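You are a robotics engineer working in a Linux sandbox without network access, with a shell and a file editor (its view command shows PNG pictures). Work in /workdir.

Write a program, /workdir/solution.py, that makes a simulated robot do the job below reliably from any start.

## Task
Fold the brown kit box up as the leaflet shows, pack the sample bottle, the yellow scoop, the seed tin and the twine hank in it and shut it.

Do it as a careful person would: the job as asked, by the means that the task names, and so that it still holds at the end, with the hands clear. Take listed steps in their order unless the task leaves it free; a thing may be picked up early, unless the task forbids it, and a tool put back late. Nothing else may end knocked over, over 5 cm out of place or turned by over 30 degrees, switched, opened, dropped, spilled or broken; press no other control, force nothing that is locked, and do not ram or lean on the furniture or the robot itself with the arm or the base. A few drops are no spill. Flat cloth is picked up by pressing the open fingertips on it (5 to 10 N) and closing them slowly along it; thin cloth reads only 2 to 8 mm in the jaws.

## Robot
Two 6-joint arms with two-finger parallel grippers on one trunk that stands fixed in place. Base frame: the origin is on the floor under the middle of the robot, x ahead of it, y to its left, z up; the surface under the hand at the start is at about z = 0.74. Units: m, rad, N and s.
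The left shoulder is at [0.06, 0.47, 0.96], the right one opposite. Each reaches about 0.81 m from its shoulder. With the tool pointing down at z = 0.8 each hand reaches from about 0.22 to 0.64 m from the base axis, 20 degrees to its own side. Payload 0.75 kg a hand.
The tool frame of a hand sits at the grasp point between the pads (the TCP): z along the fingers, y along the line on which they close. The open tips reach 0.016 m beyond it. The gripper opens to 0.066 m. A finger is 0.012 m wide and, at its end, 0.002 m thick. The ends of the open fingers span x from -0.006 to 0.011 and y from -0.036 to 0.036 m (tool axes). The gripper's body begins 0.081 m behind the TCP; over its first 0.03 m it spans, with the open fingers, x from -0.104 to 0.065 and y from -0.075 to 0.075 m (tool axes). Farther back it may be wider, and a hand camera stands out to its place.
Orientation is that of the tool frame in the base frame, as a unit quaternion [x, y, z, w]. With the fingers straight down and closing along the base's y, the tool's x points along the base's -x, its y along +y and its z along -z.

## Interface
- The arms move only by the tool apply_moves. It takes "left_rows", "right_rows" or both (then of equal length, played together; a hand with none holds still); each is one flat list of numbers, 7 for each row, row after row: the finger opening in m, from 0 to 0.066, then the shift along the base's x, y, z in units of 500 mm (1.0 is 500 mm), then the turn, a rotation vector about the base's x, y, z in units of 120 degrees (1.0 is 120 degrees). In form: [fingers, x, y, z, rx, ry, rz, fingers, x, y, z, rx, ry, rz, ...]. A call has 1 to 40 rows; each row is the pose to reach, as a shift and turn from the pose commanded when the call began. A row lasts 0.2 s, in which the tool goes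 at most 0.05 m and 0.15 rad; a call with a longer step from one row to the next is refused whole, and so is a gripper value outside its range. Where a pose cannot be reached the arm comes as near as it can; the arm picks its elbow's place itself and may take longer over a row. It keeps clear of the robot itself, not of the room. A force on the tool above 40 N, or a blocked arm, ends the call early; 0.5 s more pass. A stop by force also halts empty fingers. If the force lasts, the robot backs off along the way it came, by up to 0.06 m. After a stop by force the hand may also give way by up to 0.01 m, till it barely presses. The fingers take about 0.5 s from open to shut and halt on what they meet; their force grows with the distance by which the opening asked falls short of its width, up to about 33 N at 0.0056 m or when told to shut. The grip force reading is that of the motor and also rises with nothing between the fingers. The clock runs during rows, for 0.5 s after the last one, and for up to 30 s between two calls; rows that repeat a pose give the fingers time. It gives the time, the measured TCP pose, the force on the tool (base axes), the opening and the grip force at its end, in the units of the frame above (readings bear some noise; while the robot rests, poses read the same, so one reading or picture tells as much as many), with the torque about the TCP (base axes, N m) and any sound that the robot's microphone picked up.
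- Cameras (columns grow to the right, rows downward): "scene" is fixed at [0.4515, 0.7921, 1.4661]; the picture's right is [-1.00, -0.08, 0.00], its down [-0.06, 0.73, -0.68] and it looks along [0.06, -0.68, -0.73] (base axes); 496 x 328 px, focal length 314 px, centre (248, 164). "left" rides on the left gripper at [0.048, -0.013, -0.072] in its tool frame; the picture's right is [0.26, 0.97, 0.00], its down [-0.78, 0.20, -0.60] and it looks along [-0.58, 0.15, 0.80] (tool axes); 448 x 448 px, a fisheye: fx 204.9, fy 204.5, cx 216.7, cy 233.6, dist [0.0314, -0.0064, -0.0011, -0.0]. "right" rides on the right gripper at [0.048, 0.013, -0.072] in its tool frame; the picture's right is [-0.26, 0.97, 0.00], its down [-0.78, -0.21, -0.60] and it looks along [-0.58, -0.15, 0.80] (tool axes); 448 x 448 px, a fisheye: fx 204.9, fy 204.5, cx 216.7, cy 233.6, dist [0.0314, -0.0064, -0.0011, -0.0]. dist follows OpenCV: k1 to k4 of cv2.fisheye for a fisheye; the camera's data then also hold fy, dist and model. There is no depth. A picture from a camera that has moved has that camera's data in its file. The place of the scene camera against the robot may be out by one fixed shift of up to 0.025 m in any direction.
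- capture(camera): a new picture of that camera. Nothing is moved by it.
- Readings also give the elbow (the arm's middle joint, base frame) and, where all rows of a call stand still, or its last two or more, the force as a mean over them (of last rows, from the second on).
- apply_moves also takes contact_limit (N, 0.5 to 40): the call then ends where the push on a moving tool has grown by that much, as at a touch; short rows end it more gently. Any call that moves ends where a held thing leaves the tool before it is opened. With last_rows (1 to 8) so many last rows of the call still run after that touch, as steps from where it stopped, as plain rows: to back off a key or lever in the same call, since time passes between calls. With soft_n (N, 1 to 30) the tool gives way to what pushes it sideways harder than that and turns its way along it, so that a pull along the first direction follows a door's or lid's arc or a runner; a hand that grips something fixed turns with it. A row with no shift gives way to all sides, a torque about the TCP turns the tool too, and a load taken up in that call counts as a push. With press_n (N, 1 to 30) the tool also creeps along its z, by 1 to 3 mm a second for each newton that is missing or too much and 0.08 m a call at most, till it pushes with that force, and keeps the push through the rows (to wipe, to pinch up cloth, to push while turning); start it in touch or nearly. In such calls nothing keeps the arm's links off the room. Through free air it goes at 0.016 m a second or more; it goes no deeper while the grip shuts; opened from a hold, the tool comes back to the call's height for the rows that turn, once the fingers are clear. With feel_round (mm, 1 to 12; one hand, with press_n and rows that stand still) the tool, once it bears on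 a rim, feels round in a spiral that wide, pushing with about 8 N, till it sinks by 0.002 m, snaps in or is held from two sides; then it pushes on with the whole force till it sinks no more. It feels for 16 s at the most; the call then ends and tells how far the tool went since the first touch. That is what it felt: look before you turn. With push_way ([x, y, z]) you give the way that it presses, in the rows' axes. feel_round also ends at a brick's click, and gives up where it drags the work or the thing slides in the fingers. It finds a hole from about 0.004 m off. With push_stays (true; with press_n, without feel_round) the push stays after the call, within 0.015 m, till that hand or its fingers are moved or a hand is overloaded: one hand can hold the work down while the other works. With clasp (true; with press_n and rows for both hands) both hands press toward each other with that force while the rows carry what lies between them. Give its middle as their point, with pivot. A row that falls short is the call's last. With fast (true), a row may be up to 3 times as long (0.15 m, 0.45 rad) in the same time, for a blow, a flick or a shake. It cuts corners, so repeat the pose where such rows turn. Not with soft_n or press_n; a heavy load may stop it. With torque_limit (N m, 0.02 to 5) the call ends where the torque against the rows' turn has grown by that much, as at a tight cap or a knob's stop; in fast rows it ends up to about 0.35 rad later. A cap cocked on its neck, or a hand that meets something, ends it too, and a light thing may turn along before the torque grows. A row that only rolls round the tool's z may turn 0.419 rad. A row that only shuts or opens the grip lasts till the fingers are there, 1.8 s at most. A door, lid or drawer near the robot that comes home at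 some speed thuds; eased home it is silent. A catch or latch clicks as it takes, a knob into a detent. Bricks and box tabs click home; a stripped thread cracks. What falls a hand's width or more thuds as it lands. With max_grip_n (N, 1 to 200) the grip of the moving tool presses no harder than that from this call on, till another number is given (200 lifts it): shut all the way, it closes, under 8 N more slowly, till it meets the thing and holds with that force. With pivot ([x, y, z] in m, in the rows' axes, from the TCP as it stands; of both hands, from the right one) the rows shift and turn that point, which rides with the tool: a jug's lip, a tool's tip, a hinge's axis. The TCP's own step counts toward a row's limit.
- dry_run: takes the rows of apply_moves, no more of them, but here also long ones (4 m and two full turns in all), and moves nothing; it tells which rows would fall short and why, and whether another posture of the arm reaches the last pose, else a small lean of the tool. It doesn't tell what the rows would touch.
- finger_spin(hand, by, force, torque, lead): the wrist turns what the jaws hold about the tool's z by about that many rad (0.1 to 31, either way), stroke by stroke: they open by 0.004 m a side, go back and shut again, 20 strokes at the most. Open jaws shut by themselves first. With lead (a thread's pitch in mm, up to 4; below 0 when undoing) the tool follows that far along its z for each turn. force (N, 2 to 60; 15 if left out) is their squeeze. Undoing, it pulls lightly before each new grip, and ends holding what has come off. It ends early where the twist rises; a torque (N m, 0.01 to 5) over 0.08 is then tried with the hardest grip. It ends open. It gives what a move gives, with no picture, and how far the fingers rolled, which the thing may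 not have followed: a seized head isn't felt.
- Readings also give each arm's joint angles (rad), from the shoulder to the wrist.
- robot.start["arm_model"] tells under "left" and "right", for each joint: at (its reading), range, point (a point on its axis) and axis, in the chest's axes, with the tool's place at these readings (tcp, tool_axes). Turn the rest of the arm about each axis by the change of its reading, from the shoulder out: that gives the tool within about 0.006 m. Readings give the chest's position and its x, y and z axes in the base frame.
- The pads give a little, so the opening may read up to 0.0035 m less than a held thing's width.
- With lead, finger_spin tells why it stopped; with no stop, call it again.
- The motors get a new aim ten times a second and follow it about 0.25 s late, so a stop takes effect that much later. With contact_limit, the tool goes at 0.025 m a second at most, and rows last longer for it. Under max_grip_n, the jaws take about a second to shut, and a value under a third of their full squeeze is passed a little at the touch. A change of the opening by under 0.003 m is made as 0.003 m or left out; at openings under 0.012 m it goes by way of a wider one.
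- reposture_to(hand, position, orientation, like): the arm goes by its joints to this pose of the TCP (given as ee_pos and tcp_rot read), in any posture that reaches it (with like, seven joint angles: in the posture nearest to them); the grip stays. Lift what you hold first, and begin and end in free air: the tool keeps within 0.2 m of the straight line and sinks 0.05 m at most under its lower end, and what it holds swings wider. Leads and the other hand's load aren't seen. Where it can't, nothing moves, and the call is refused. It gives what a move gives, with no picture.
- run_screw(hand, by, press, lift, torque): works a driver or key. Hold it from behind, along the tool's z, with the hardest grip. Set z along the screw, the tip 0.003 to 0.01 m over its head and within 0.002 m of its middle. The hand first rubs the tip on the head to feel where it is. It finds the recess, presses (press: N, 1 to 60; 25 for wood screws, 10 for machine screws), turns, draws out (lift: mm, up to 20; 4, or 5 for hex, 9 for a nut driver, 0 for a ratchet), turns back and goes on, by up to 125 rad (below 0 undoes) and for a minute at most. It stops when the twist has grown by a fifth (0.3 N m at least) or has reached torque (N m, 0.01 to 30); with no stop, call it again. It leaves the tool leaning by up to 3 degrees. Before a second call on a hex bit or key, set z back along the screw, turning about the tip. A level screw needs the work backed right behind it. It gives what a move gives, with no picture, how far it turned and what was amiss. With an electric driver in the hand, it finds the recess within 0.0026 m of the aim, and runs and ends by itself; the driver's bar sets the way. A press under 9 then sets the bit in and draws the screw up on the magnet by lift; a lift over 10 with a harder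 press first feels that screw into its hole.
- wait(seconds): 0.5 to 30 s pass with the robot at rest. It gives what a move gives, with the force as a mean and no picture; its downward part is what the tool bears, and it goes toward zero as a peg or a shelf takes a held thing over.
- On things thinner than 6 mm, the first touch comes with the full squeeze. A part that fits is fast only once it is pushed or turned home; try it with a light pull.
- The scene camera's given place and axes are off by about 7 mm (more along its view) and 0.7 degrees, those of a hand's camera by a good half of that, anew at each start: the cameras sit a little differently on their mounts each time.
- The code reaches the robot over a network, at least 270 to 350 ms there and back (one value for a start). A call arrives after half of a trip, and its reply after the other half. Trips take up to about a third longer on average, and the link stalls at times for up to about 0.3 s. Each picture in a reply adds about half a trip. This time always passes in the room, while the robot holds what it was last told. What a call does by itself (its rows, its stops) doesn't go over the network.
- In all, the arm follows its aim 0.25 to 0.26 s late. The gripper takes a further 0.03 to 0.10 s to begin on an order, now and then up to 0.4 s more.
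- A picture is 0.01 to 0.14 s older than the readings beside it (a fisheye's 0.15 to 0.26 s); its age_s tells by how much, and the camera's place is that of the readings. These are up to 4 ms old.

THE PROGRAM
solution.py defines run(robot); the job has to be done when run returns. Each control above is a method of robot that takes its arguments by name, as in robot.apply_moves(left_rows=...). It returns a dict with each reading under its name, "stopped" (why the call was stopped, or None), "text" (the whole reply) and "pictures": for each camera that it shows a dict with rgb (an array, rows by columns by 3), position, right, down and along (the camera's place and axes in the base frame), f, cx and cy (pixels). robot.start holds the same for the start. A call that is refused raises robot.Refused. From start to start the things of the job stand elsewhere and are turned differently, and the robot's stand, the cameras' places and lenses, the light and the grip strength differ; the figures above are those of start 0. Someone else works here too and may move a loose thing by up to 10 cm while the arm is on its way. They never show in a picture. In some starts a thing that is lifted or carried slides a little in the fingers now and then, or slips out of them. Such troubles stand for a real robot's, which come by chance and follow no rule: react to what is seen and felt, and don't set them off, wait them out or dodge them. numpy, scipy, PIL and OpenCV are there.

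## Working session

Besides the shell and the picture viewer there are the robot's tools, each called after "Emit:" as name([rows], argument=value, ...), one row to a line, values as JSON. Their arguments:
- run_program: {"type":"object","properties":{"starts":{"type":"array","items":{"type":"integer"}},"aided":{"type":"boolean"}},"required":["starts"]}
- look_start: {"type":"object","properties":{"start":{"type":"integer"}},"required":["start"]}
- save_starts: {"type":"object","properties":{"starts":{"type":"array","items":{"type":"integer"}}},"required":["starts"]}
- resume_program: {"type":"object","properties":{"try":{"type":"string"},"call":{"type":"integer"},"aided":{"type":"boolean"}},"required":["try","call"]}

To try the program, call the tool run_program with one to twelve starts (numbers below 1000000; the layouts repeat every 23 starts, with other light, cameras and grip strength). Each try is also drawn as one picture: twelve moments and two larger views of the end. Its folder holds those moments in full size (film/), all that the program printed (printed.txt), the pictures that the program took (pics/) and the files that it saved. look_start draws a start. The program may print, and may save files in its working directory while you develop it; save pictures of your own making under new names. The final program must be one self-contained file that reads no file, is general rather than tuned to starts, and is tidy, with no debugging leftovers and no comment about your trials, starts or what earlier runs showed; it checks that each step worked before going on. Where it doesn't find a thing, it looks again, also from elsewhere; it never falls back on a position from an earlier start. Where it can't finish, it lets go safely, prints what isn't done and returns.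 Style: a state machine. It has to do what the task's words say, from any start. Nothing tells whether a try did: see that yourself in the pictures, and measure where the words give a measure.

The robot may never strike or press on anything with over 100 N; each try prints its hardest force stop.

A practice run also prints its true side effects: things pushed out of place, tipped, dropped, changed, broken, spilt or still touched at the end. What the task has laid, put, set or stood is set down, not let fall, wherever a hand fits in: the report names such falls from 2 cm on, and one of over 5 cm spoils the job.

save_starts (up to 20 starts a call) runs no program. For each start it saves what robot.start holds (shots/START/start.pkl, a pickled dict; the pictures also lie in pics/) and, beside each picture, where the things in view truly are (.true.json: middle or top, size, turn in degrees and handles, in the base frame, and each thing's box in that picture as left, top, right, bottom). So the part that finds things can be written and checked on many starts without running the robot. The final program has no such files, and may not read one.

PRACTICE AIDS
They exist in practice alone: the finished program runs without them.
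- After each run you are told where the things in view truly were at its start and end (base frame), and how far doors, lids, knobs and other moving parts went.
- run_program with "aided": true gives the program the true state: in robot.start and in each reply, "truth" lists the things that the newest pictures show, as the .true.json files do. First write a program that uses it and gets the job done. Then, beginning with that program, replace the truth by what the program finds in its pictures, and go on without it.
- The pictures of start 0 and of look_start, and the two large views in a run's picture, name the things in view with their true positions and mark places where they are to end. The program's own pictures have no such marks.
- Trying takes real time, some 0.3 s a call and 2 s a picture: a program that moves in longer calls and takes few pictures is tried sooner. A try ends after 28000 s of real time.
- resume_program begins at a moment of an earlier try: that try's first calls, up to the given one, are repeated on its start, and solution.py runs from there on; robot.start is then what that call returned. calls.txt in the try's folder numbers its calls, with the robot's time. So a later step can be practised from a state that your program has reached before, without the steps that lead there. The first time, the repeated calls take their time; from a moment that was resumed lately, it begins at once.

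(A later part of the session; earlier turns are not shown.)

```bash
cd /workdir; cat src/d_fold.py
```

```text
# ------------------------------------------------------------------------------------------------ folding
SIDES, WINGS = ('right side', 'left side'), ('right wing', 'left wing')
FRONT_EARS, BACK_EARS = ('right front ear', 'left front ear'), ('right back ear', 'left back ear')

# A fold's crease and length; the squeeze and the inward push for the first lift and for later; the angle to bend it
# to, the angle that it should keep, and how far from the crease the fingertip presses at most.
Fold = namedtuple('Fold', 'hinge out length squeeze inward end keep far')
FOLDS = {'inner': Fold((0, -109.5), (0, -1), 46.5, (12, 7), (7, 3), 102, 42, 20),
         'front': Fold((0, -66.5), (0, -1), 46, (16, 15), (9, 6), 88, 35, 26),
         'flap': Fold((30, 232.5), (0, 1), 35, (17, 13), (9, 6), 92, 36, 40),
         **{n: Fold(PANELS[n].hinge, PANELS[n].out, 43.5, (12, 8), (4, 5), 140, 62, 26) for n in SIDES},
         **{n: Fold(PANELS[n].hinge, PANELS[n].out, 34.2, (12, 8), (4, 5), 164, 85, 38) for n in WINGS}}


PP = dict(over=([65, 100], [6, 3]), down=([35, 60, 90], [16, 15, 12]), first=42)


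def bend(box, name):
    """A fold's angle; the inner wall's counts with that of the narrow wall top on which it hangs."""
    return box[name] + (box['top'] if name == 'inner' else 0)


def kept(angle):
    """The angle that a crease springs back to."""
    return max(0, 0.58 * angle - 6.5)


def stepped(openings, last):
    """The jaws only make steps of over 3 mm, so an opening is kept till the next differs by that much."""
    out = []
    for opening in openings:
        last = opening if abs(opening - last) > 3.1 else last
        out.append(last)
    return out


def pinch_reach(cut):
    return [cut.aim((-u, z), tilt, gap) for u, z, tilt, gap in
            ((18, 60, 0, 66), (18, 3, -3, 66), (18, 3, 18, 58), (22, 3, 34, 48), (45, 3, 50, 28))]


def ease(cell, centres, yaws, name):
    """How well the left arm works at a fold, for boxes at these places: up to 1, and under 0 where it cannot."""
    fold, shoulder = FOLDS[name], complex(*cell.left.shoulder[:2])
    hinge, out = centres + spin(yaws) * complex(*fold.hinge), spin(yaws) * complex(*fold.out)
    edge, wrist, radius = hinge + out * (fold.length + 4), hinge - out * 170, abs(hinge - shoulder)
    across = np.degrees(abs(np.angle(out / (hinge - shoulder))))
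    return np.min([(radius - 300) / 90, (560 - radius) / 70, (hinge.real - 310) / 20, (545 - hinge.imag) / 20,
                   (across - 52) / 35, 0.3 + (165 - across) / 45, (edge.real - 305) / 15, (545 - edge.imag) / 15,
                   (575 - abs(wrist - shoulder)) / 70, (abs(wrist - shoulder) - 240) / 50, (wrist.real - 270) / 30,
                   (660 - wrist.real) / 30, np.ones_like(radius)], 0)


def arrange(cell, names):
    """Moves the box, if need be, to where one of these folds can be worked well, and tells which."""
    box = cell.box
    has_wall = max(box[side] for side in SIDES) > 60

    def margin(name, centre, yaw):
        cuts = (Section(*FOLDS[name][:2], facing, centre, yaw) for facing in (1, -1))
        return max(cell.left.margin(pinch_reach(cut)) for cut in cuts)

    x, y, turn = (a.ravel() for a in np.meshgrid(np.arange(330, 570, 10), np.arange(160, 530, 10),
                                                 np.arange(-175, 176, 5) if has_wall else 0))
    centres, yaws = np.r_[box.centre, x + 1j * y], box.yaw + np.r_[0, turn]
    eases = np.array([ease(cell, centres, yaws, name) for name in names])
    merit = eases.max(0) + 0.3 * (eases.min(0) > 0.6) - abs(yaws - box.yaw) / 600 - abs(centres - box.centre) / 1000
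    merit[0] += 0.4 if has_wall or max(box[side] for side in SIDES) < 8 else 1
    order = np.argsort(-merit)[:12000]
    order = order[(order == 0) | cell.has_room(centres[order], yaws[order])]
    for k in [*order[:150], *order[150:6000:15], 0]:
        name = names[eases[:, k].argmax()]
        if margin(name, centres[k], yaws[k]) < (0.14 if k else 0.06):
            continue
        if k and has_wall:
            plan = cell.plan_carry(centres[k], yaws[k])
            if plan is None:
                continue
            cell.carry(*plan)
        elif k:
            cell.drag(centres[k])
        return name
    raise Trouble('no place where the fold can be reached')


class Pinch:
    """Folds a panel up with the left hand: one fingertip presses on the card inside the crease, the other finger
    bites the panel's edge, and the hand rolls about the first."""
    Row = namedtuple('Row', 'angle tilt gap')
    FLAT = 9
    levels = {}  # for each fold, the tilt at which the outer fingertip just skims the table

    def __init__(self, cell, name):
        self.cell, self.hand, self.box, self.name, self.fold = cell, cell.left, cell.box, name, FOLDS[name]
        self.cut = cell.section(*self.fold[:2], pinch_reach)
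        self.depth, self.tilt, self.rows = 0, self.levels.setdefault(name, -3.0), []

    @property
    def angle(self):
        return bend(self.box, self.name)

    def outline(self, angle):
        """The panel's outer face; the front wall's includes the wall top."""
        links = [(43, angle), (7, angle + self.box['top'])] if self.name == 'front' else [(self.fold.length, angle)]
        joint, points = np.array([0, 1.5]), []
        for length, a in links:
            points += [joint + heading(a) * s + heading(a - 90) * 1.5 for s in np.linspace(0, length, int(length) + 2)]
            joint = joint + heading(a) * length
        return np.array(points)

    def room(self, far):
        return min(OPEN - 2.7 - self.outline(min(self.angle, 90))[:, 0].max(), far)

    def row(self, angle, tilt):
        face = self.outline(angle) + [self.depth, -3]
        touched = face @ heading(tilt + 90) > -0.3
        touched[-1] = True
        return self.Row(angle, tilt, (face @ heading(tilt))[touched].max())

    def lean(self, angle, bite):
        """The tilt at which the panel's edge lies so far up the outer finger."""
        edge = self.outline(min(angle, 110))[-1] + [self.depth, -3]
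        tilt = bearing(edge) - math.degrees(math.asin(min(bite / np.linalg.norm(edge), 1))) + max(0, angle - 110) * 0.6
        return min(tilt, 50, max(12, bearing(self.outline(angle)[-10] + [self.depth, -3])) if angle > 100 else 50)

    def aim(self, tilt, gap, z=3, **how):
        return self.cut.aim((-self.depth, z), tilt, gap, **how)

    def hover(self, far):
        hand, box, level = self.hand, self.box, self.levels[self.name]

        def above():
            self.cut.follow(box)
            self.depth, height = self.room(far), max(25, self.outline(self.angle)[-1, 1] + 15)
            if self.name == 'front':
                edge = wall_point(box['front'], box['top'], box['inner'], 42)
                self.depth, height = min(self.depth, 58 - max(edge[0], 0)), max(edge[1] + 25, 70)
            return self.aim(level, OPEN, height)

        self.cell.approach(hand, above)
        way = [above(), self.aim(level, OPEN, 9 + 21 * sin(self.angle) * (self.name == 'front'))]
        self.depth = self.room(far)
        hand.go(*way, self.aim(level, OPEN, 8, rows=1 + 3 * (self.name == 'front')), speed=14)

    def land(self, far):
        self.cut.follow(self.box)
        self.depth, self.tilt = self.room(far), self.levels[self.name]
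        self.hand.go(self.aim(self.tilt, OPEN, 8), self.aim(self.tilt, OPEN), self.aim(self.tilt, OPEN, down=16, rows=2),
                     Aim(rows=3), speed=8)
        self.cell.look(self.hand)
        self.cut.follow(self.box)
        u, z = self.cut.tips(self.hand)[0]
        if abs(z - 3) > 6 or u > -5:
            raise Trouble('the fingertip missed the card')
        self.depth, self.rows = -u, []
        self.anchor(OPEN, 23)

    def anchor(self, gap, press):
        """Takes the inner fingertip's place as the pivot, and trims the height by the force it presses with. Where the
        fingertip has drifted across the crease, it has taken the box along."""
        hand, cut, before = self.hand, self.cut, self.cut.origin
        planned = hand.aim.p + hand.aim.R @ (TIPS - [0, cut.facing * gap / 2, 0])
        excess = hand.force[2] - press
        trim = np.clip((excess - np.clip(excess, -2, 2)) / 1.3, -4, 4)
        cut.origin = np.r_[(hand.fingertips()[::cut.facing][0] + cut.out * self.depth)[:2], planned[2] - 3 + trim]
        if self.rows and not self.cell.pin:
            self.box.moved(self.box.centre + complex(*(cut.origin - before)[:2]), self.box.yaw, 3)

    def bite(self):
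        """Shuts on a panel that lies nearly flat, raising the outer fingertip off the table till the squeeze builds.
        Tells whether the bite is deep; if not, the tilt to begin with is changed."""
        flat, squeezes = self.angle < 2.5, []
        gap = self.depth + self.outline(max(self.angle, 0))[:, 0].max()
        grip = min(gap, OPEN - 2.5) + 0.3
        while len(squeezes) < 5:
            grip -= 3.1
            self.hand.go(self.aim(self.tilt, gap, grip=grip, down=16, inward=self.fold.inward[0]), HOLD)
            squeezes.append(self.hand.squeeze)
            if squeezes[-1] > (9.5 if flat else 4):
                break
            self.tilt += 0.45 if squeezes[-1] < 5 else 0.15
        crept = max(0, gap - self.hand.gap - 1 - squeezes[-1] / 15)
        self.depth -= crept
        if flat and self.name != 'front' and (squeezes[0] > 5.5 or len(squeezes) == 5):
            self.levels[self.name] = np.clip(self.levels[self.name] - 1 if squeezes[0] > 5.5 else self.tilt - 1.1, -7, 1)
            return False
        return True

    def roll_up(self, start, angles):
        """Rolls through these angles, the jaws asked to shut further than the panel lets them."""
        fold, (first, bite, extra) = self.fold, start
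        rows = [self.row(a, self.lean(a, bite + np.clip((a - 55) * 0.12, 0, max(0, 14 - bite)))
                         + extra * max(0, 1 - (a - first) / 70)) for a in angles]
        deep = first > self.FLAT
        grips = stepped([min(row.gap - (np.interp(row.angle, *PP['over']) if deep else 11), self.hand.aim.grip)
                         for row in rows], self.hand.aim.grip)
        downs = np.interp(angles, *PP['down'])
        aims = [self.aim(row.tilt, row.gap, grip=grip, down=down, inward=np.interp(row.angle, [130, 160], [fold.inward[deep], 1]))
                for row, grip, down in zip(rows, grips, downs)]
        self.hand.go(aims[0], *([] if self.rows else [Aim(rows=1 + 2 * deep)]), *aims[1:], grip_n=fold.squeeze[deep])
        self.rows += rows
        self.anchor(rows[-1].gap, downs[-1] + 7)

    def lift(self):
        """Bends the panel as far as its bite allows: a flat one only so far that it can be taken deeper next time."""
        first = max(0, float(self.angle))
        bite = self.outline(first)[-1, 1]
        start = first, bite, max(self.tilt - self.lean(first, bite), -20) if first < 60 else 0
        end = self.fold.end if first > self.FLAT else PP['first']
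        angles = [first - 2.5 * (first > 12)]
        while angles[-1] < end:
            angles.append(min(end, angles[-1] + (2.5 if angles[-1] < min(first + 25, 50) else 4.5 if angles[-1] < 70 else 7)))
        for stage in np.split(angles[1:], np.searchsorted(angles[1:], [a for a in (22, 56, 85, 115) if first + 8 < a < end - 12])):
            self.roll_up(start, stage)
            if first <= self.FLAT and self.hand.squeeze < 3 and stage[-1] < end:
                self.rows = []
                break
        return end == self.fold.end

    def lower(self):
        """Lets the panel back slowly, for one that snaps back loses its fold; then opens."""
        tilt, gap = self.cut.tilt(self.hand), self.hand.gap
        rows = [row for row in self.rows if not self.hand.unsure or row.tilt < tilt - 1]
        rest = kept(rows[-1].angle) if rows else 0
        rows = [row for row in rows[-2::-1] if row.angle > rest - 2]
        rows = [row for k, row in enumerate(rows) if row.angle > 70 or row.angle < rest + 8 or k % 2]
        grips = stepped([max(row.gap - 3, gap - 4) for row in rows], self.hand.aim.grip)
        way = [self.aim(row.tilt, row.gap, grip=grip, down=8, inward=np.clip((row.angle - rest) / 4, 0, 2))
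               for row, grip in zip(rows, grips)]
        tilt, gap = rows[-1][1:] if rows else (tilt, gap)
        level = self.levels[self.name]
        self.hand.go(*way, self.aim(tilt, gap, grip=gap + 5, down=4, rows=2),
                     self.aim(max(level, tilt - 8), min(OPEN, gap + 16), 6, rows=2),
                     self.aim(level, OPEN, 8, rows=2), *([HOLD] if rest < 30 else []), grip_n=FULL_GRIP)
        self.box.doubt(self.name, 0 if rest < 70 else 10, max(rest + 20, self.angle + 5))
        self.box.loosen([0, 1, 5], [4, 4, 2])
        return rest

    def leave(self):
        height = self.outline(90)[-1, 1] + 18 + 42 * (self.name == 'front')
        self.hand.go(self.aim(0, OPEN, height), self.cut.aim((-55, height + 65), 0, OPEN, MIDDLE), HOLD, speed=35)
        self.cell.look(self.hand)

    def fold_up(self):
        self.hover(self.fold.far)
        for _ in range(6):
            self.land(self.fold.far)
            if self.angle <= self.FLAT and not self.bite():
                gap = self.hand.gap
                self.hand.go(self.aim(self.tilt, gap, grip=gap + 3, rows=2), self.aim(self.tilt, gap, 9, grip=gap + 3),
                             self.aim(self.levels[self.name], OPEN, 9, rows=2))
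                continue
            try:
                done = self.lift()
            except Stopped:
                done = True
            self.lower()
            if done or self.hand.unsure:
                break
            self.cell.look(self.hand)
        self.leave()

    def press_flat(self):
        """Bends a side wall right over and presses it down, so that it springs back only as far as upright."""
        hand, cut, first = self.hand, self.cut, self.angle
        self.hover(50)
        self.land(50)
        self.rows = [self.row(a, min(self.tilt + (a - first + 3) * 0.9, 46)) for a in np.linspace(first - 3, 135, 12)]
        grips = stepped([row.gap - 1.5 for row in self.rows], OPEN)
        last, down = self.rows[-1], 15
        try:
            hand.go(*(self.aim(row.tilt, row.gap, grip=grip, down=10, inward=2) for row, grip in zip(self.rows, grips)), HOLD)
        except Stopped:
            self.lower()
            return self.leave()
        tip = cut.tips(hand)[1]
        lever = (tip - [0, 1.5]) @ heading(135)

        def pressing(angle, force, rows):
            point = tip + lever * (heading(angle) - heading(135))
            return cut.aim(point, np.interp(angle, [135, 142], [42, 16]), last.gap, OUTER, down=force,
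                           inward=0.3 * force, rows=rows)

        try:
            for angle in (143, 148, 151, 152):
                hand.go(pressing(angle, down, 4), HOLD, turn=0.09)
                felt = np.linalg.norm(hand.force)
                if felt > 32 or cut.tips(hand)[1][1] < tip[1] + lever * (sin(155) - sin(135)):
                    break
                down += min(8, (35 - felt) * 0.8)
        except Stopped:
            pass
        hand.go(pressing(146, 10, 3), pressing(138, 6, 2), self.aim(last.tilt, last.gap, down=8, inward=2, rows=2), turn=0.09)
        self.rows.append(self.Row(152, 0, 0))
        self.lower()
        for ear in ('front ear', 'back ear'):
            self.box.doubt(self.name.replace('side', ear), -40, 5)
        self.leave()


def turn_ear(cell, name):
    """Takes an ear of an upright side by its faces and turns it well past square, so that it stays square."""
    hand, box = cell.left, cell.box
    sx, sy = np.sign(PANELS[name].hinge)
    first, side = box[name], box[PANELS[name].parent]

    def aim(angle, facing, grip, up=0, rows=1):
        along = np.array([-sx * sin(angle), sy * cos(angle), 0])
        lean = 38 / math.tan(math.radians(np.interp(angle, [min(first, 69), 70], [side, 89])))
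        point = box.world(np.array([sx * (101.5 + lean), sy * 63.3, 29 + up]) + along * 35)
        return aim_at(point, tool_axes(facing * box.direction(along), -UP), grip=grip, rows=rows)

    def farthest(facing):
        angles = np.arange(first, 164, 4)
        margins = [hand.margin([aim(a, facing, 0) for a in np.linspace(first, end, 5)]) for end in angles]
        return max([-99] + [a for a, margin in zip(angles, margins) if margin > 0.05])

    facing = max((1, -1), key=farthest)
    end = min(163, farthest(facing) + 2)
    if end < first + 20:
        raise Trouble('the ear is out of the wrist\'s reach')
    hand.travel(aim(first, facing, 26, 35), cell.headroom())
    cell.look(hand)
    first, rest = box[name], kept(end) + 3.5
    hand.go(aim(first, facing, 26, 35), aim(first, facing, 26), aim(first, facing, 0, rows=2), Aim(rows=3), speed=16, grip_n=12)
    if not 0.8 < hand.gap < 7:
        raise Trouble('the ear is not in the jaws')
    box.doubt(name, first, rest + 20)
    there, back = (np.linspace(a, b, int(abs(b - a) / 8) + 2) for a, b in ((first, end), (end, rest)))
    hand.go(*(aim(a, facing, 0) for a in there), HOLD, turn=0.14)
    hand.go(*(aim(a, facing, 0) for a in back), aim(rest, facing, 20, rows=3), aim(rest, facing, 20, 35), HOLD,
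            turn=0.14, grip_n=FULL_GRIP)
    cell.look(hand)


def wall_point(front, top, inner, s):
    """A point on the inner wall's outer face, s from its crease, in the front wall's section."""
    whole = front + top + inner
    return [0, 1.5] + heading(front) * 43 + heading(front + top) * 7 + heading(whole) * s + heading(whole - 90) * 1.5


class RollOver:
    """Stands the front wall up with the outer fingertip, sweeps the inner wall over the ears with the other, and
    brings its tabs home."""

    def __init__(self, cell):
        self.cell, self.hand, self.box = cell, cell.left, cell.box
        self.cut = cell.section((0, -66.5), (0, -1), lambda cut: [
            cut.aim(point, tilt, gap, OUTER) for point, tilt, gap in (((50, 95), 0, 66), ((3, 38), -60, 50), ((2, 5), 3, 10))])
        self.inward, self.down = 7, 2.5

    def aim(self, point, tilt, gap, bear=OUTER, more_in=0, more_down=0, **how):
        return self.cut.aim(point, tilt, gap, OUTER, inward=self.inward + more_in, down=self.down + more_down, bear=bear, **how)

    def trim(self, point, tilt, gap, bear=OUTER, folded=None):
        """Corrects the pushes by how the wall stands and by the fingertip's height."""
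        tip = self.cut.tips(self.hand)[1]
        front = bearing(tip - [1.5, 1.5])
        self.box.doubt('front', 68, 98)
        if folded:
            self.box.doubt('inner', *folded)
        if self.cell.glance(self.hand):
            front = self.box['front']
        self.inward += np.clip(0.45 * (87 - front), -3, 3)
        self.down += np.clip(0.6 * (tip[1] - point[1]), -4, 4)
        self.hand.go(self.aim(point, tilt, gap, bear))

    def sweep(self):
        hand, box, cut, aim = self.hand, self.box, self.cut, self.aim

        def outside(z):
            cut.follow(box)
            reach = [wall_point(box['front'], box['top'], box['inner'], s)[0] for s in (0, 40)]
            return cut.aim((max(43 * cos(box['front']) + 2, *reach) + 8, z), 0, OPEN, OUTER)

        self.cell.approach(hand, lambda: outside(100))
        low = 43 * sin(box['front']) - 7
        hand.go(outside(100), outside(low))
        touch = cut.aim((low / math.tan(math.radians(box['front'])) + 3, low), 0, OPEN, OUTER, inward=1)
        hand.go(touch, aim((3, 37), 0, OPEN, rows=8), speed=8)
        self.trim((3, 37), 0, OPEN)
        hand.go(aim((3, 38), -60, OPEN))
        self.trim((3, 38), -60, OPEN)
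        hand.go(aim((3, 38), -60, 38, rows=3))
        self.inward, self.down = self.inward - 1, self.down + 4
        hand.go(aim((3, 37), -35, 38, more_down=-2), aim((2.2, 36), -16, 39, 0), speed=8)
        self.trim((2.2, 36), -16, 39, 0, (70, 140))
        self.inward, self.down = self.inward - 2, self.down + 2
        hand.go(aim((2.2, 32), -6, 35, -0.4), aim((2.2, 26), 0, 29, -0.6, rows=3), speed=8)
        self.trim((2.2, 26), 0, 29, -0.6, (110, 175))
        hand.go(aim((2.2, 21), 2, 20, -0.6, -1, grip=17, rows=3), aim((2.2, 19), 3, 11, -0.4, -2, -1, grip=0, rows=4), HOLD,
                grip_n=FULL_GRIP)

    def squeeze_home(self):
        """The tabs stand on the base short of their slots: a squeeze at the wall's foot pushes them in."""
        def aim(z, tilt, gap, inward, down, bear=-0.4, **how):
            return self.cut.aim((2.2, z), tilt, gap, OUTER, inward=inward, down=down, bear=bear, **how)

        self.hand.go(aim(self.cut.tips(self.hand)[1][1], 2, 27, 3, 2, rows=4), aim(3, 2, 27, 3, 12, rows=4), HOLD)
        self.hand.go(aim(3, 3, 27, 2, 5, rows=2), aim(3, 3, 18, -3, 3, grip=13, rows=3),
                     aim(3, 4, 10, -6, 3, INNER, grip=0, rows=4), HOLD)

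    def seat(self):
        """The tabs hang over their slots: one fingertip holds the inner wall while the other presses on the ridge."""
        hand, cut, clicks = self.hand, self.cut, self.cell.clicks
        u, z = cut.tips(hand)[0]

        def aim(way, swing, rise, lean, gap=OPEN, outward=8, down=1, back=0, up=0, rows=1):
            level = cos(swing) * cut.out + sin(swing) * way * cut.along
            normal = sin(swing) * cut.out - cos(swing) * way * cut.along
            jaws, square = cos(rise) * level + sin(rise) * UP, sin(rise) * level - cos(rise) * UP
            x = cos(lean) * normal - sin(lean) * square
            low = cut.origin + (u - back) * cut.out + (z + up) * UP - 5.1 * way * cut.along
            high, R = low + gap * jaws - 5.1 * x, tool_axes(-way * x, cos(lean) * square + sin(lean) * normal)
            p, hold, press = high - jaws * gap / 2 - R @ TIPS, (outward + down / 6) * cut.out, -down * (UP + cut.out / 6)
            return Aim(p, R, gap, rows, np.r_[hold + press, cross(low - p, hold) + cross(high - p, press)])

        over, on = (math.degrees(math.asin((height - z) / OPEN)) for height in (58, 49))
        swing = [(0, 0, 0), (0, 20, 0), (10, over - 3, 2), (30, over, 7), (50, over, 12), (66, over, 16), (76, over, 19)]
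        way = max((1, -1), key=lambda way: hand.margin([aim(way, *angles) for angles in swing + [(84, 30, 19)]]))
        hand.go(aim(way, 0, 0, 0, 9, rows=2), aim(way, 0, 0, 0, rows=8), HOLD)
        hand.go(*(aim(way, *angles) for angles in swing[1:]), HOLD)
        turn = 76 + np.clip((cut.tips(hand)[1][0] + 3.5) / 0.9, -12, 12)
        hand.go(aim(way, turn, over, 19), HOLD)
        try:
            for down in (8, 20, 30):
                if self.cell.clicks == clicks:
                    hand.go(aim(way, turn, on, 19, down=down, up=-down / 12, rows=3), HOLD)
        except Stopped:
            pass
        hand.go(aim(way, turn, on + 2, 19, outward=2, down=0, rows=4), aim(way, turn, over, 19, OPEN, 0, 0, 25, rows=3),
                aim(way, turn, 20, 0, OPEN, 0, 0, 25, 60), HOLD)

    def roll(self):
        hand, box, clicks = self.hand, self.box, self.cell.clicks
        try:
            self.sweep()
            if hand.gap > 13:
                self.squeeze_home()
            elif self.cell.clicks == clicks:
                self.seat()
            if hand.gap < 40:
                p, R = hand.pose()
                hand.go(Aim(p, R, 30, 4), Aim(p + UP * 20, R, 50, 3))
        finally:
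            box.doubts = {}
            box.doubt('inner', 45, 185)
            box.doubt('front', 30, 95)
            box.loosen([0, 1, 5], [5, 5, 2])
        hand.travel(self.cut.aim((-15, 110), 0, OPEN, MIDDLE), self.cell.headroom())
        self.cell.look(hand)


def press_ridge(cell):
    """Presses on the rolled front wall till its tabs click."""
    hand, box, clicks = cell.left, cell.box, cell.clicks
    cut = cell.section((0, -63), (1, 0), lambda cut: [cut.aim((0, 46), 0, OPEN, MIDDLE)])

    def on(z, **how):
        cut.follow(box)
        return cut.aim((0, z), 0, OPEN, MIDDLE, **how)

    cell.approach(hand, lambda: on(85))
    hand.go(on(60), on(47, down=4), speed=10)
    try:
        for down in (12, 20, 27):
            if cell.clicks == clicks:
                hand.go(on(46, down=down, rows=2), HOLD)
    except Stopped:
        pass
    box.doubt('inner', 150, 185)
    hand.go(on(48, rows=3), on(90), HOLD)
    cell.look(hand)
```

```bash
cd /workdir; cat src/f_goods.py src/g_job.py src/z_dev.py; cat mk.sh
```

```text
class Board:
    def __init__(self, centre, yaw):
        self.centre, self.yaw = centre, yaw

    def clearance(self, points):
        local = (points - self.centre) / spin(self.yaw)
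        return np.maximum(abs(local.real) - 125, abs(local.imag) - 95)


# ------------------------------------------------------------------------------------------------ the job
FLAP_SPOT, RIDGE_SPOT = (0, 250, 3), (30, -63, 46)  # where the right hand holds the box


class Job:
    """A state machine. Each state looks whether its step is done; if so it names the next state, else it works at the
    step once more and names itself. After trouble the hands are freed, the box is found again and the state goes on."""
    PATIENCE = 14

    def __init__(self, robot):
        self.cell = Cell(robot)
        self.box = self.cell.box
        self.visits, self.tries = Counter(), Counter()
        self.clicks_before_roll = 0

    def find_things(self):
        """find the blank and the goods board"""
        cell = self.cell
        cell.right.reposture(Aim(np.array([330, -310.0, 970]), DOWNWARD))
        cell.left.reposture(Aim(np.array([400, 260.0, 950]), about_z(-0.4) @ DOWNWARD))
        cell.look(cell.left, search=(170, 180, 14))
        cell.board = find_board(cell)
        return self.raise_sides

    def raise_sides(self):
        """fold both sides up"""
        box = self.box
        low = [name for name in SIDES if box[name] < (85 if self.tries[name] < 2 else 81) or not self.tries[name]]
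        if not low:
            return self.turn_front_ears
        begun = [name for name in low if box[name] > 8]
        name = arrange(self.cell, begun or low)
        if box[name] < FOLDS[name].keep:
            Pinch(self.cell, name).fold_up()
        else:
            Pinch(self.cell, name).press_flat()
            self.tries[name] += 1
        return self.raise_sides

    def hold_by_flap(self):
        if not self.cell.pin:
            self.cell.bring(*self.cell.station(440 + 345j, 156, FLAP_SPOT))
            self.cell.hold_down(FLAP_SPOT, 38)

    def turn_ears(self, ears):
        """Works on the first ear that is not in yet, and tells whether there was one."""
        out = [name for name in ears if self.box[name] < (79 if self.tries[name] < 3 else 70)]
        if out:
            self.hold_by_flap()
            self.tries[out[0]] += 1
            turn_ear(self.cell, out[0])
        return bool(out)

    def turn_front_ears(self):
        """fold the front ears in"""
        return self.turn_front_ears if self.turn_ears(FRONT_EARS) else self.raise_front

    def raise_front(self):
        """fold the front wall up"""
        if self.box['front'] >= FOLDS['front'].keep:
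            return self.roll_over
        self.hold_by_flap()
        creased = bend(self.box, 'inner') >= FOLDS['inner'].keep or self.box['front'] > 10
        Pinch(self.cell, 'front' if creased else 'inner').fold_up()
        return self.raise_front

    def roll_over(self):
        """roll the inner wall over the ears till its tabs click"""
        cell, box = self.cell, self.box
        if box['front'] > 75 and bend(box, 'inner') > 160:
            if cell.clicks > self.clicks_before_roll or self.tries['ridge'] > 2:
                return self.turn_back_ears
            self.tries['ridge'] += 1
            press_ridge(cell)
        elif box['front'] < FOLDS['front'].keep - 4:
            return self.raise_front
        else:
            self.hold_by_flap()
            self.clicks_before_roll = cell.clicks
            RollOver(cell).roll()
        return self.roll_over

    def turn_back_ears(self):
        """fold the back ears in"""
        return None

    def recover(self, trouble):
        cell = self.cell
        for _ in range(3):
            try:
                cell.rise(cell.left)
                if isinstance(trouble, Lost):
                    cell.let_go()
                return cell.survey()
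            except Trouble as again:
                trouble = again

    def run(self):
        state = self.find_things
        while state:
            self.visits[state.__name__] += 1
            if self.visits[state.__name__] > self.PATIENCE:
                print(f'Not done: could not {state.__doc__}, nor what follows it.')
                break
            try:
                state = state()
            except Trouble as trouble:
                self.recover(trouble)
        for arm in (self.cell.left, self.cell.right):
            try:
                self.cell.park(arm)
            except Trouble:
                print(f'The {arm.name} hand could not be parked.')


def run(robot):
    Job(robot).run()


# ---- dev shim
import pickle,sys,time,traceback
np.set_printoptions(precision=1,suppress=True,linewidth=200)
_O=open('out.txt','w');_D=open('det.txt','w');LOG=[];TRUE={};SAID={};OPT={}
def det(*a,**k): print(*a,file=_D,flush=True,**k)
def log(*a): det(*a);print(*a,file=_O,flush=True)
TR={'front':'front wall','top':'wall top','inner':'inner wall','back':'back wall','lid':'lid','flap':'lid flap',**{n:n.replace('wing','lid wing') for n in PANELS if ' ' in n}}
def short(k): return ''.join(w[0] for w in k.split()) if ' ' in k else {'front':'F','top':'T','inner':'I','back':'B','lid':'L'}.get(k,k)
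def take(r):
    names=[t['name'] for t in r.get('truth') or []]
    for t in r.get('truth') or []: TRUE[t['name'].replace('brown kit box ','')]=t
    if 'brown kit box' not in names and 'brown kit box inside top' in names:
        t=TRUE['inside top'];y=np.radians(t['yaw']);TRUE['brown kit box']=dict(centre=[t['centre'][0]+0.0015*np.sin(y),t['centre'][1]-0.0015*np.cos(y),0],yaw=t['yaw'],tilt=t.get('tilt',0))
class Tap:
    def __init__(s,r): s.r=r;s.n=0;s.start=r.start;s.Refused=r.Refused;take(r.start)
    def __getattr__(s,k):
        def f(**a):
            s.n+=1;r=getattr(s.r,k)(**a);take(r);s.last=r
            for l in r['text'].split('\n'):
                if not l.startswith(('clock','left','right','chest','stops so')) and k!='capture': (det if 'held thing' in l else log)('  !',l[:90])
            return r
        return f
def who(): return next(f.name for f in traceback.extract_stack()[::-1] if f.name not in('who','go','move','_move','look','glance','_observe','observe','travel','approach','_w'))
_view=Cell.view
def _v(s,arm):
    v=_view(s,arm);v.rec=dict(cam=arm.name,pic=v.lens,last={k:x for k,x in s.reply.items() if k not in('pictures','truth','text')},truth=s.robot.last.get('truth'),tag=who(),mount=s.mounts[arm],n=s.robot.n);LOG.append(v.rec);return v
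Cell.view=_v
_obs=Box.observe
def truth(): return {k:TRUE[w]['now'] for k,w in TR.items() if w in TRUE}
def _observe(s,views,search,rocking=False):
    rec=views[0].rec;rec.update(tag=who(),x0=s.x.copy(),P0=s.P.copy(),doubts=dict(s.doubts),search=search,rocking=rocking,count=len(views),seen={a.name:p for a,p in s.seen_from.items()});t0=time.process_time();msg=''
    try: _obs(s,views,search,rocking)
    except Lost: msg='LOST';raise
    finally:
        rec['x']=s.x.copy();now=truth();b=TRUE.get('brown kit box');e=''
        if b:
            d=s.centre-complex(*b['centre'][:2])*1000;e=f"d{d.real:.0f},{d.imag:.0f},{wrap(s.yaw-b['yaw']):.0f} t{b['tilt']}"
        else: now={k:s[k] for k in TR}
        ch=[f'{short(k)}={a:.0f}'+(f'({s[k]-a:+.0f})' if abs(s[k]-a)>3.5 else '') for k,a in now.items() if abs(a-SAID.get(k,0))>2.5 or abs(s[k]-a)>6];SAID.update(now)
        det(f" #{len(LOG)-1} {rec['tag']} {msg} {s.centre.real:.0f},{s.centre.imag:.0f},{wrap(s.yaw):.0f} {e}",*ch,f'{time.process_time()-t0:.1f}s')
Box.observe=_observe
_mv=Rig.move
def _move(s,paths,**k):
    try: _mv(s,paths,**k)
    finally:
        for a in paths:
            if who() in OPT.get('quiet',()): continue
            tips=[s.box.local(p) for p in a.fingertips()];e=a.pose()[0]-a.aim.p
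            det(f"   c{s.robot.n} {who()} {a.name[0]}",*[','.join(f'{x:.0f}' for x in t) for t in tips],f"e{np.linalg.norm(e):.0f} F{np.linalg.norm(a.reading('contact_force')):.0f}/{a.reading('contact_force')[2]:.0f} g{a.gap:.1f}/{a.aim.grip:.0f}/{a.squeeze:.0f}")
Rig.move=_move
def wrapped(owner,name):
    f=getattr(owner,name) if owner else globals()[name]
    def _w(*a,**k):
        c=CELL[0];t0=c.reply['clock'];n0=c.robot.n;before=dict(SAID);msg=''
        try: return f(*a,**k)
        except Trouble as t: msg=f'TROUBLE {t}'[:60];raise
        finally:
            what=getattr(a[0],'name','') or ' '.join(x for x in a[1:] if isinstance(x,str))
            if name in('fold_up','press_flat'): r=a[0].cut.origin-c.left.shoulder;what+=f' psi{abs(wrap(bearing(r)-bearing(a[0].cut.out))):.0f} r{np.hypot(*r[:2]):.0f}'
            log(f"{name} {what} c{n0} t{t0:.0f}+{c.reply['clock']-t0:.0f}",*[f'{short(k)}={x:.0f}'+(f'({c.box[k]-x:+.0f})' if abs(c.box[k]-x)>3.5 else '') for k,x in SAID.items() if abs(x-before.get(k,0))>2.5],msg)
    setattr(owner,name,_w) if owner else globals().__setitem__(name,_w)
for o,n in ((Pinch,'fold_up'),(Pinch,'press_flat'),(None,'turn_ear'),(RollOver,'roll'),(None,'press_ridge'),(Cell,'carry'),(Cell,'drag'),(Cell,'hold_down'),(Cell,'survey')): wrapped(o,n)
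_rec=Job.recover
def _recover(s,t): log('RECOVER',str(t)[:50]);_rec(s,t)
Job.recover=_recover
CELL=[]
if 'find_board' not in globals():
    def find_board(cell):
        cell.robot.capture(camera='scene');t=TRUE['goods board'];return Board(complex(*t['centre'][:2])*1000,t['yaw'])
def setup(job): pass
def run(robot):
    job=Job(Tap(robot));CELL.append(job.cell)
    try: setup(job);job.run()
    except Exception: log(traceback.format_exc()[-700:])
    log('end',f"t{job.cell.reply['clock']:.0f}",*[f'{short(k)}={x:.0f}' for k,x in SAID.items() if abs(x)>3])
    pickle.dump(LOG,open('log.pkl','wb'))
cd /workdir; cat src/[a-g]_*.py src/z_dev.py "$@" > solution.py
```

```bash
cd /workdir; echo; ls dev fk runs | head -150
```

```text
dev:
e1.py
e2.py
e3.py
e4.py
e5.py
e6.py
e7.py
e8.py
e9.py
exp.py
f1.py
f2.py
f3.py
f4.py
f5.py
fake.py
fing.py
fit1.py
fit2.py
fit3.py
fit4.py
g1.py
g2.py
g3.py
g4.py
g5.py
g6.py
g7.py
g8.py
g9.py
h1.py
h2.py
h3.py
h4.py
h5.py
he.py
he2.py
id1.py
lib0.py
lib1.py
lib2.py
lib3.py
lib4.py
par.sh
pc.py
replay.py
replay_old.py
resid.py
rp.py
show.py
t1.py
trk.py
vis0.py
x1.py
x2.py

fk:
a.txt
b.txt
base.py
det.txt
det0.8.txt
det1.0.txt
det1.2.txt
det1.35.txt
f.sh
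g.sh
n1.py
n2.py
n3.py
new.py
out.txt
ro.py
ro2.py
t1.py
t10.py
t11.py
t12.py
t13.py
t14.py
t15.py
t2.py
t3.py
t4.py
t5.py
t6.py
t7.py
t8.py
t9.py
w0
w1
w2
w6
w7
wp14054
wp14055
wp14150
wp14151
wp14183
wp14184
wp14235
wp14236
wp14258
wp14259
wx

runs:
003_start0
004_start15
005_start15
006_start6
007_start1
007_start6
008_start6
009_start6
010_start6
011_start0
012_start16
013_start1
013_start16
013_start2
013_start8
014_start0
015_start0
016_start0
017_start0
018_start0
019_start0
020_start0
021_start0
022_start0
023_start0
024_start0
025_start0
025_start8
026_start0
027_start0
028_start1
028_start3
028_start6
029_start1
029_start6
030_start1
030_start6
031_start1
031_start16
031_start6
032_start1
032_start6
```

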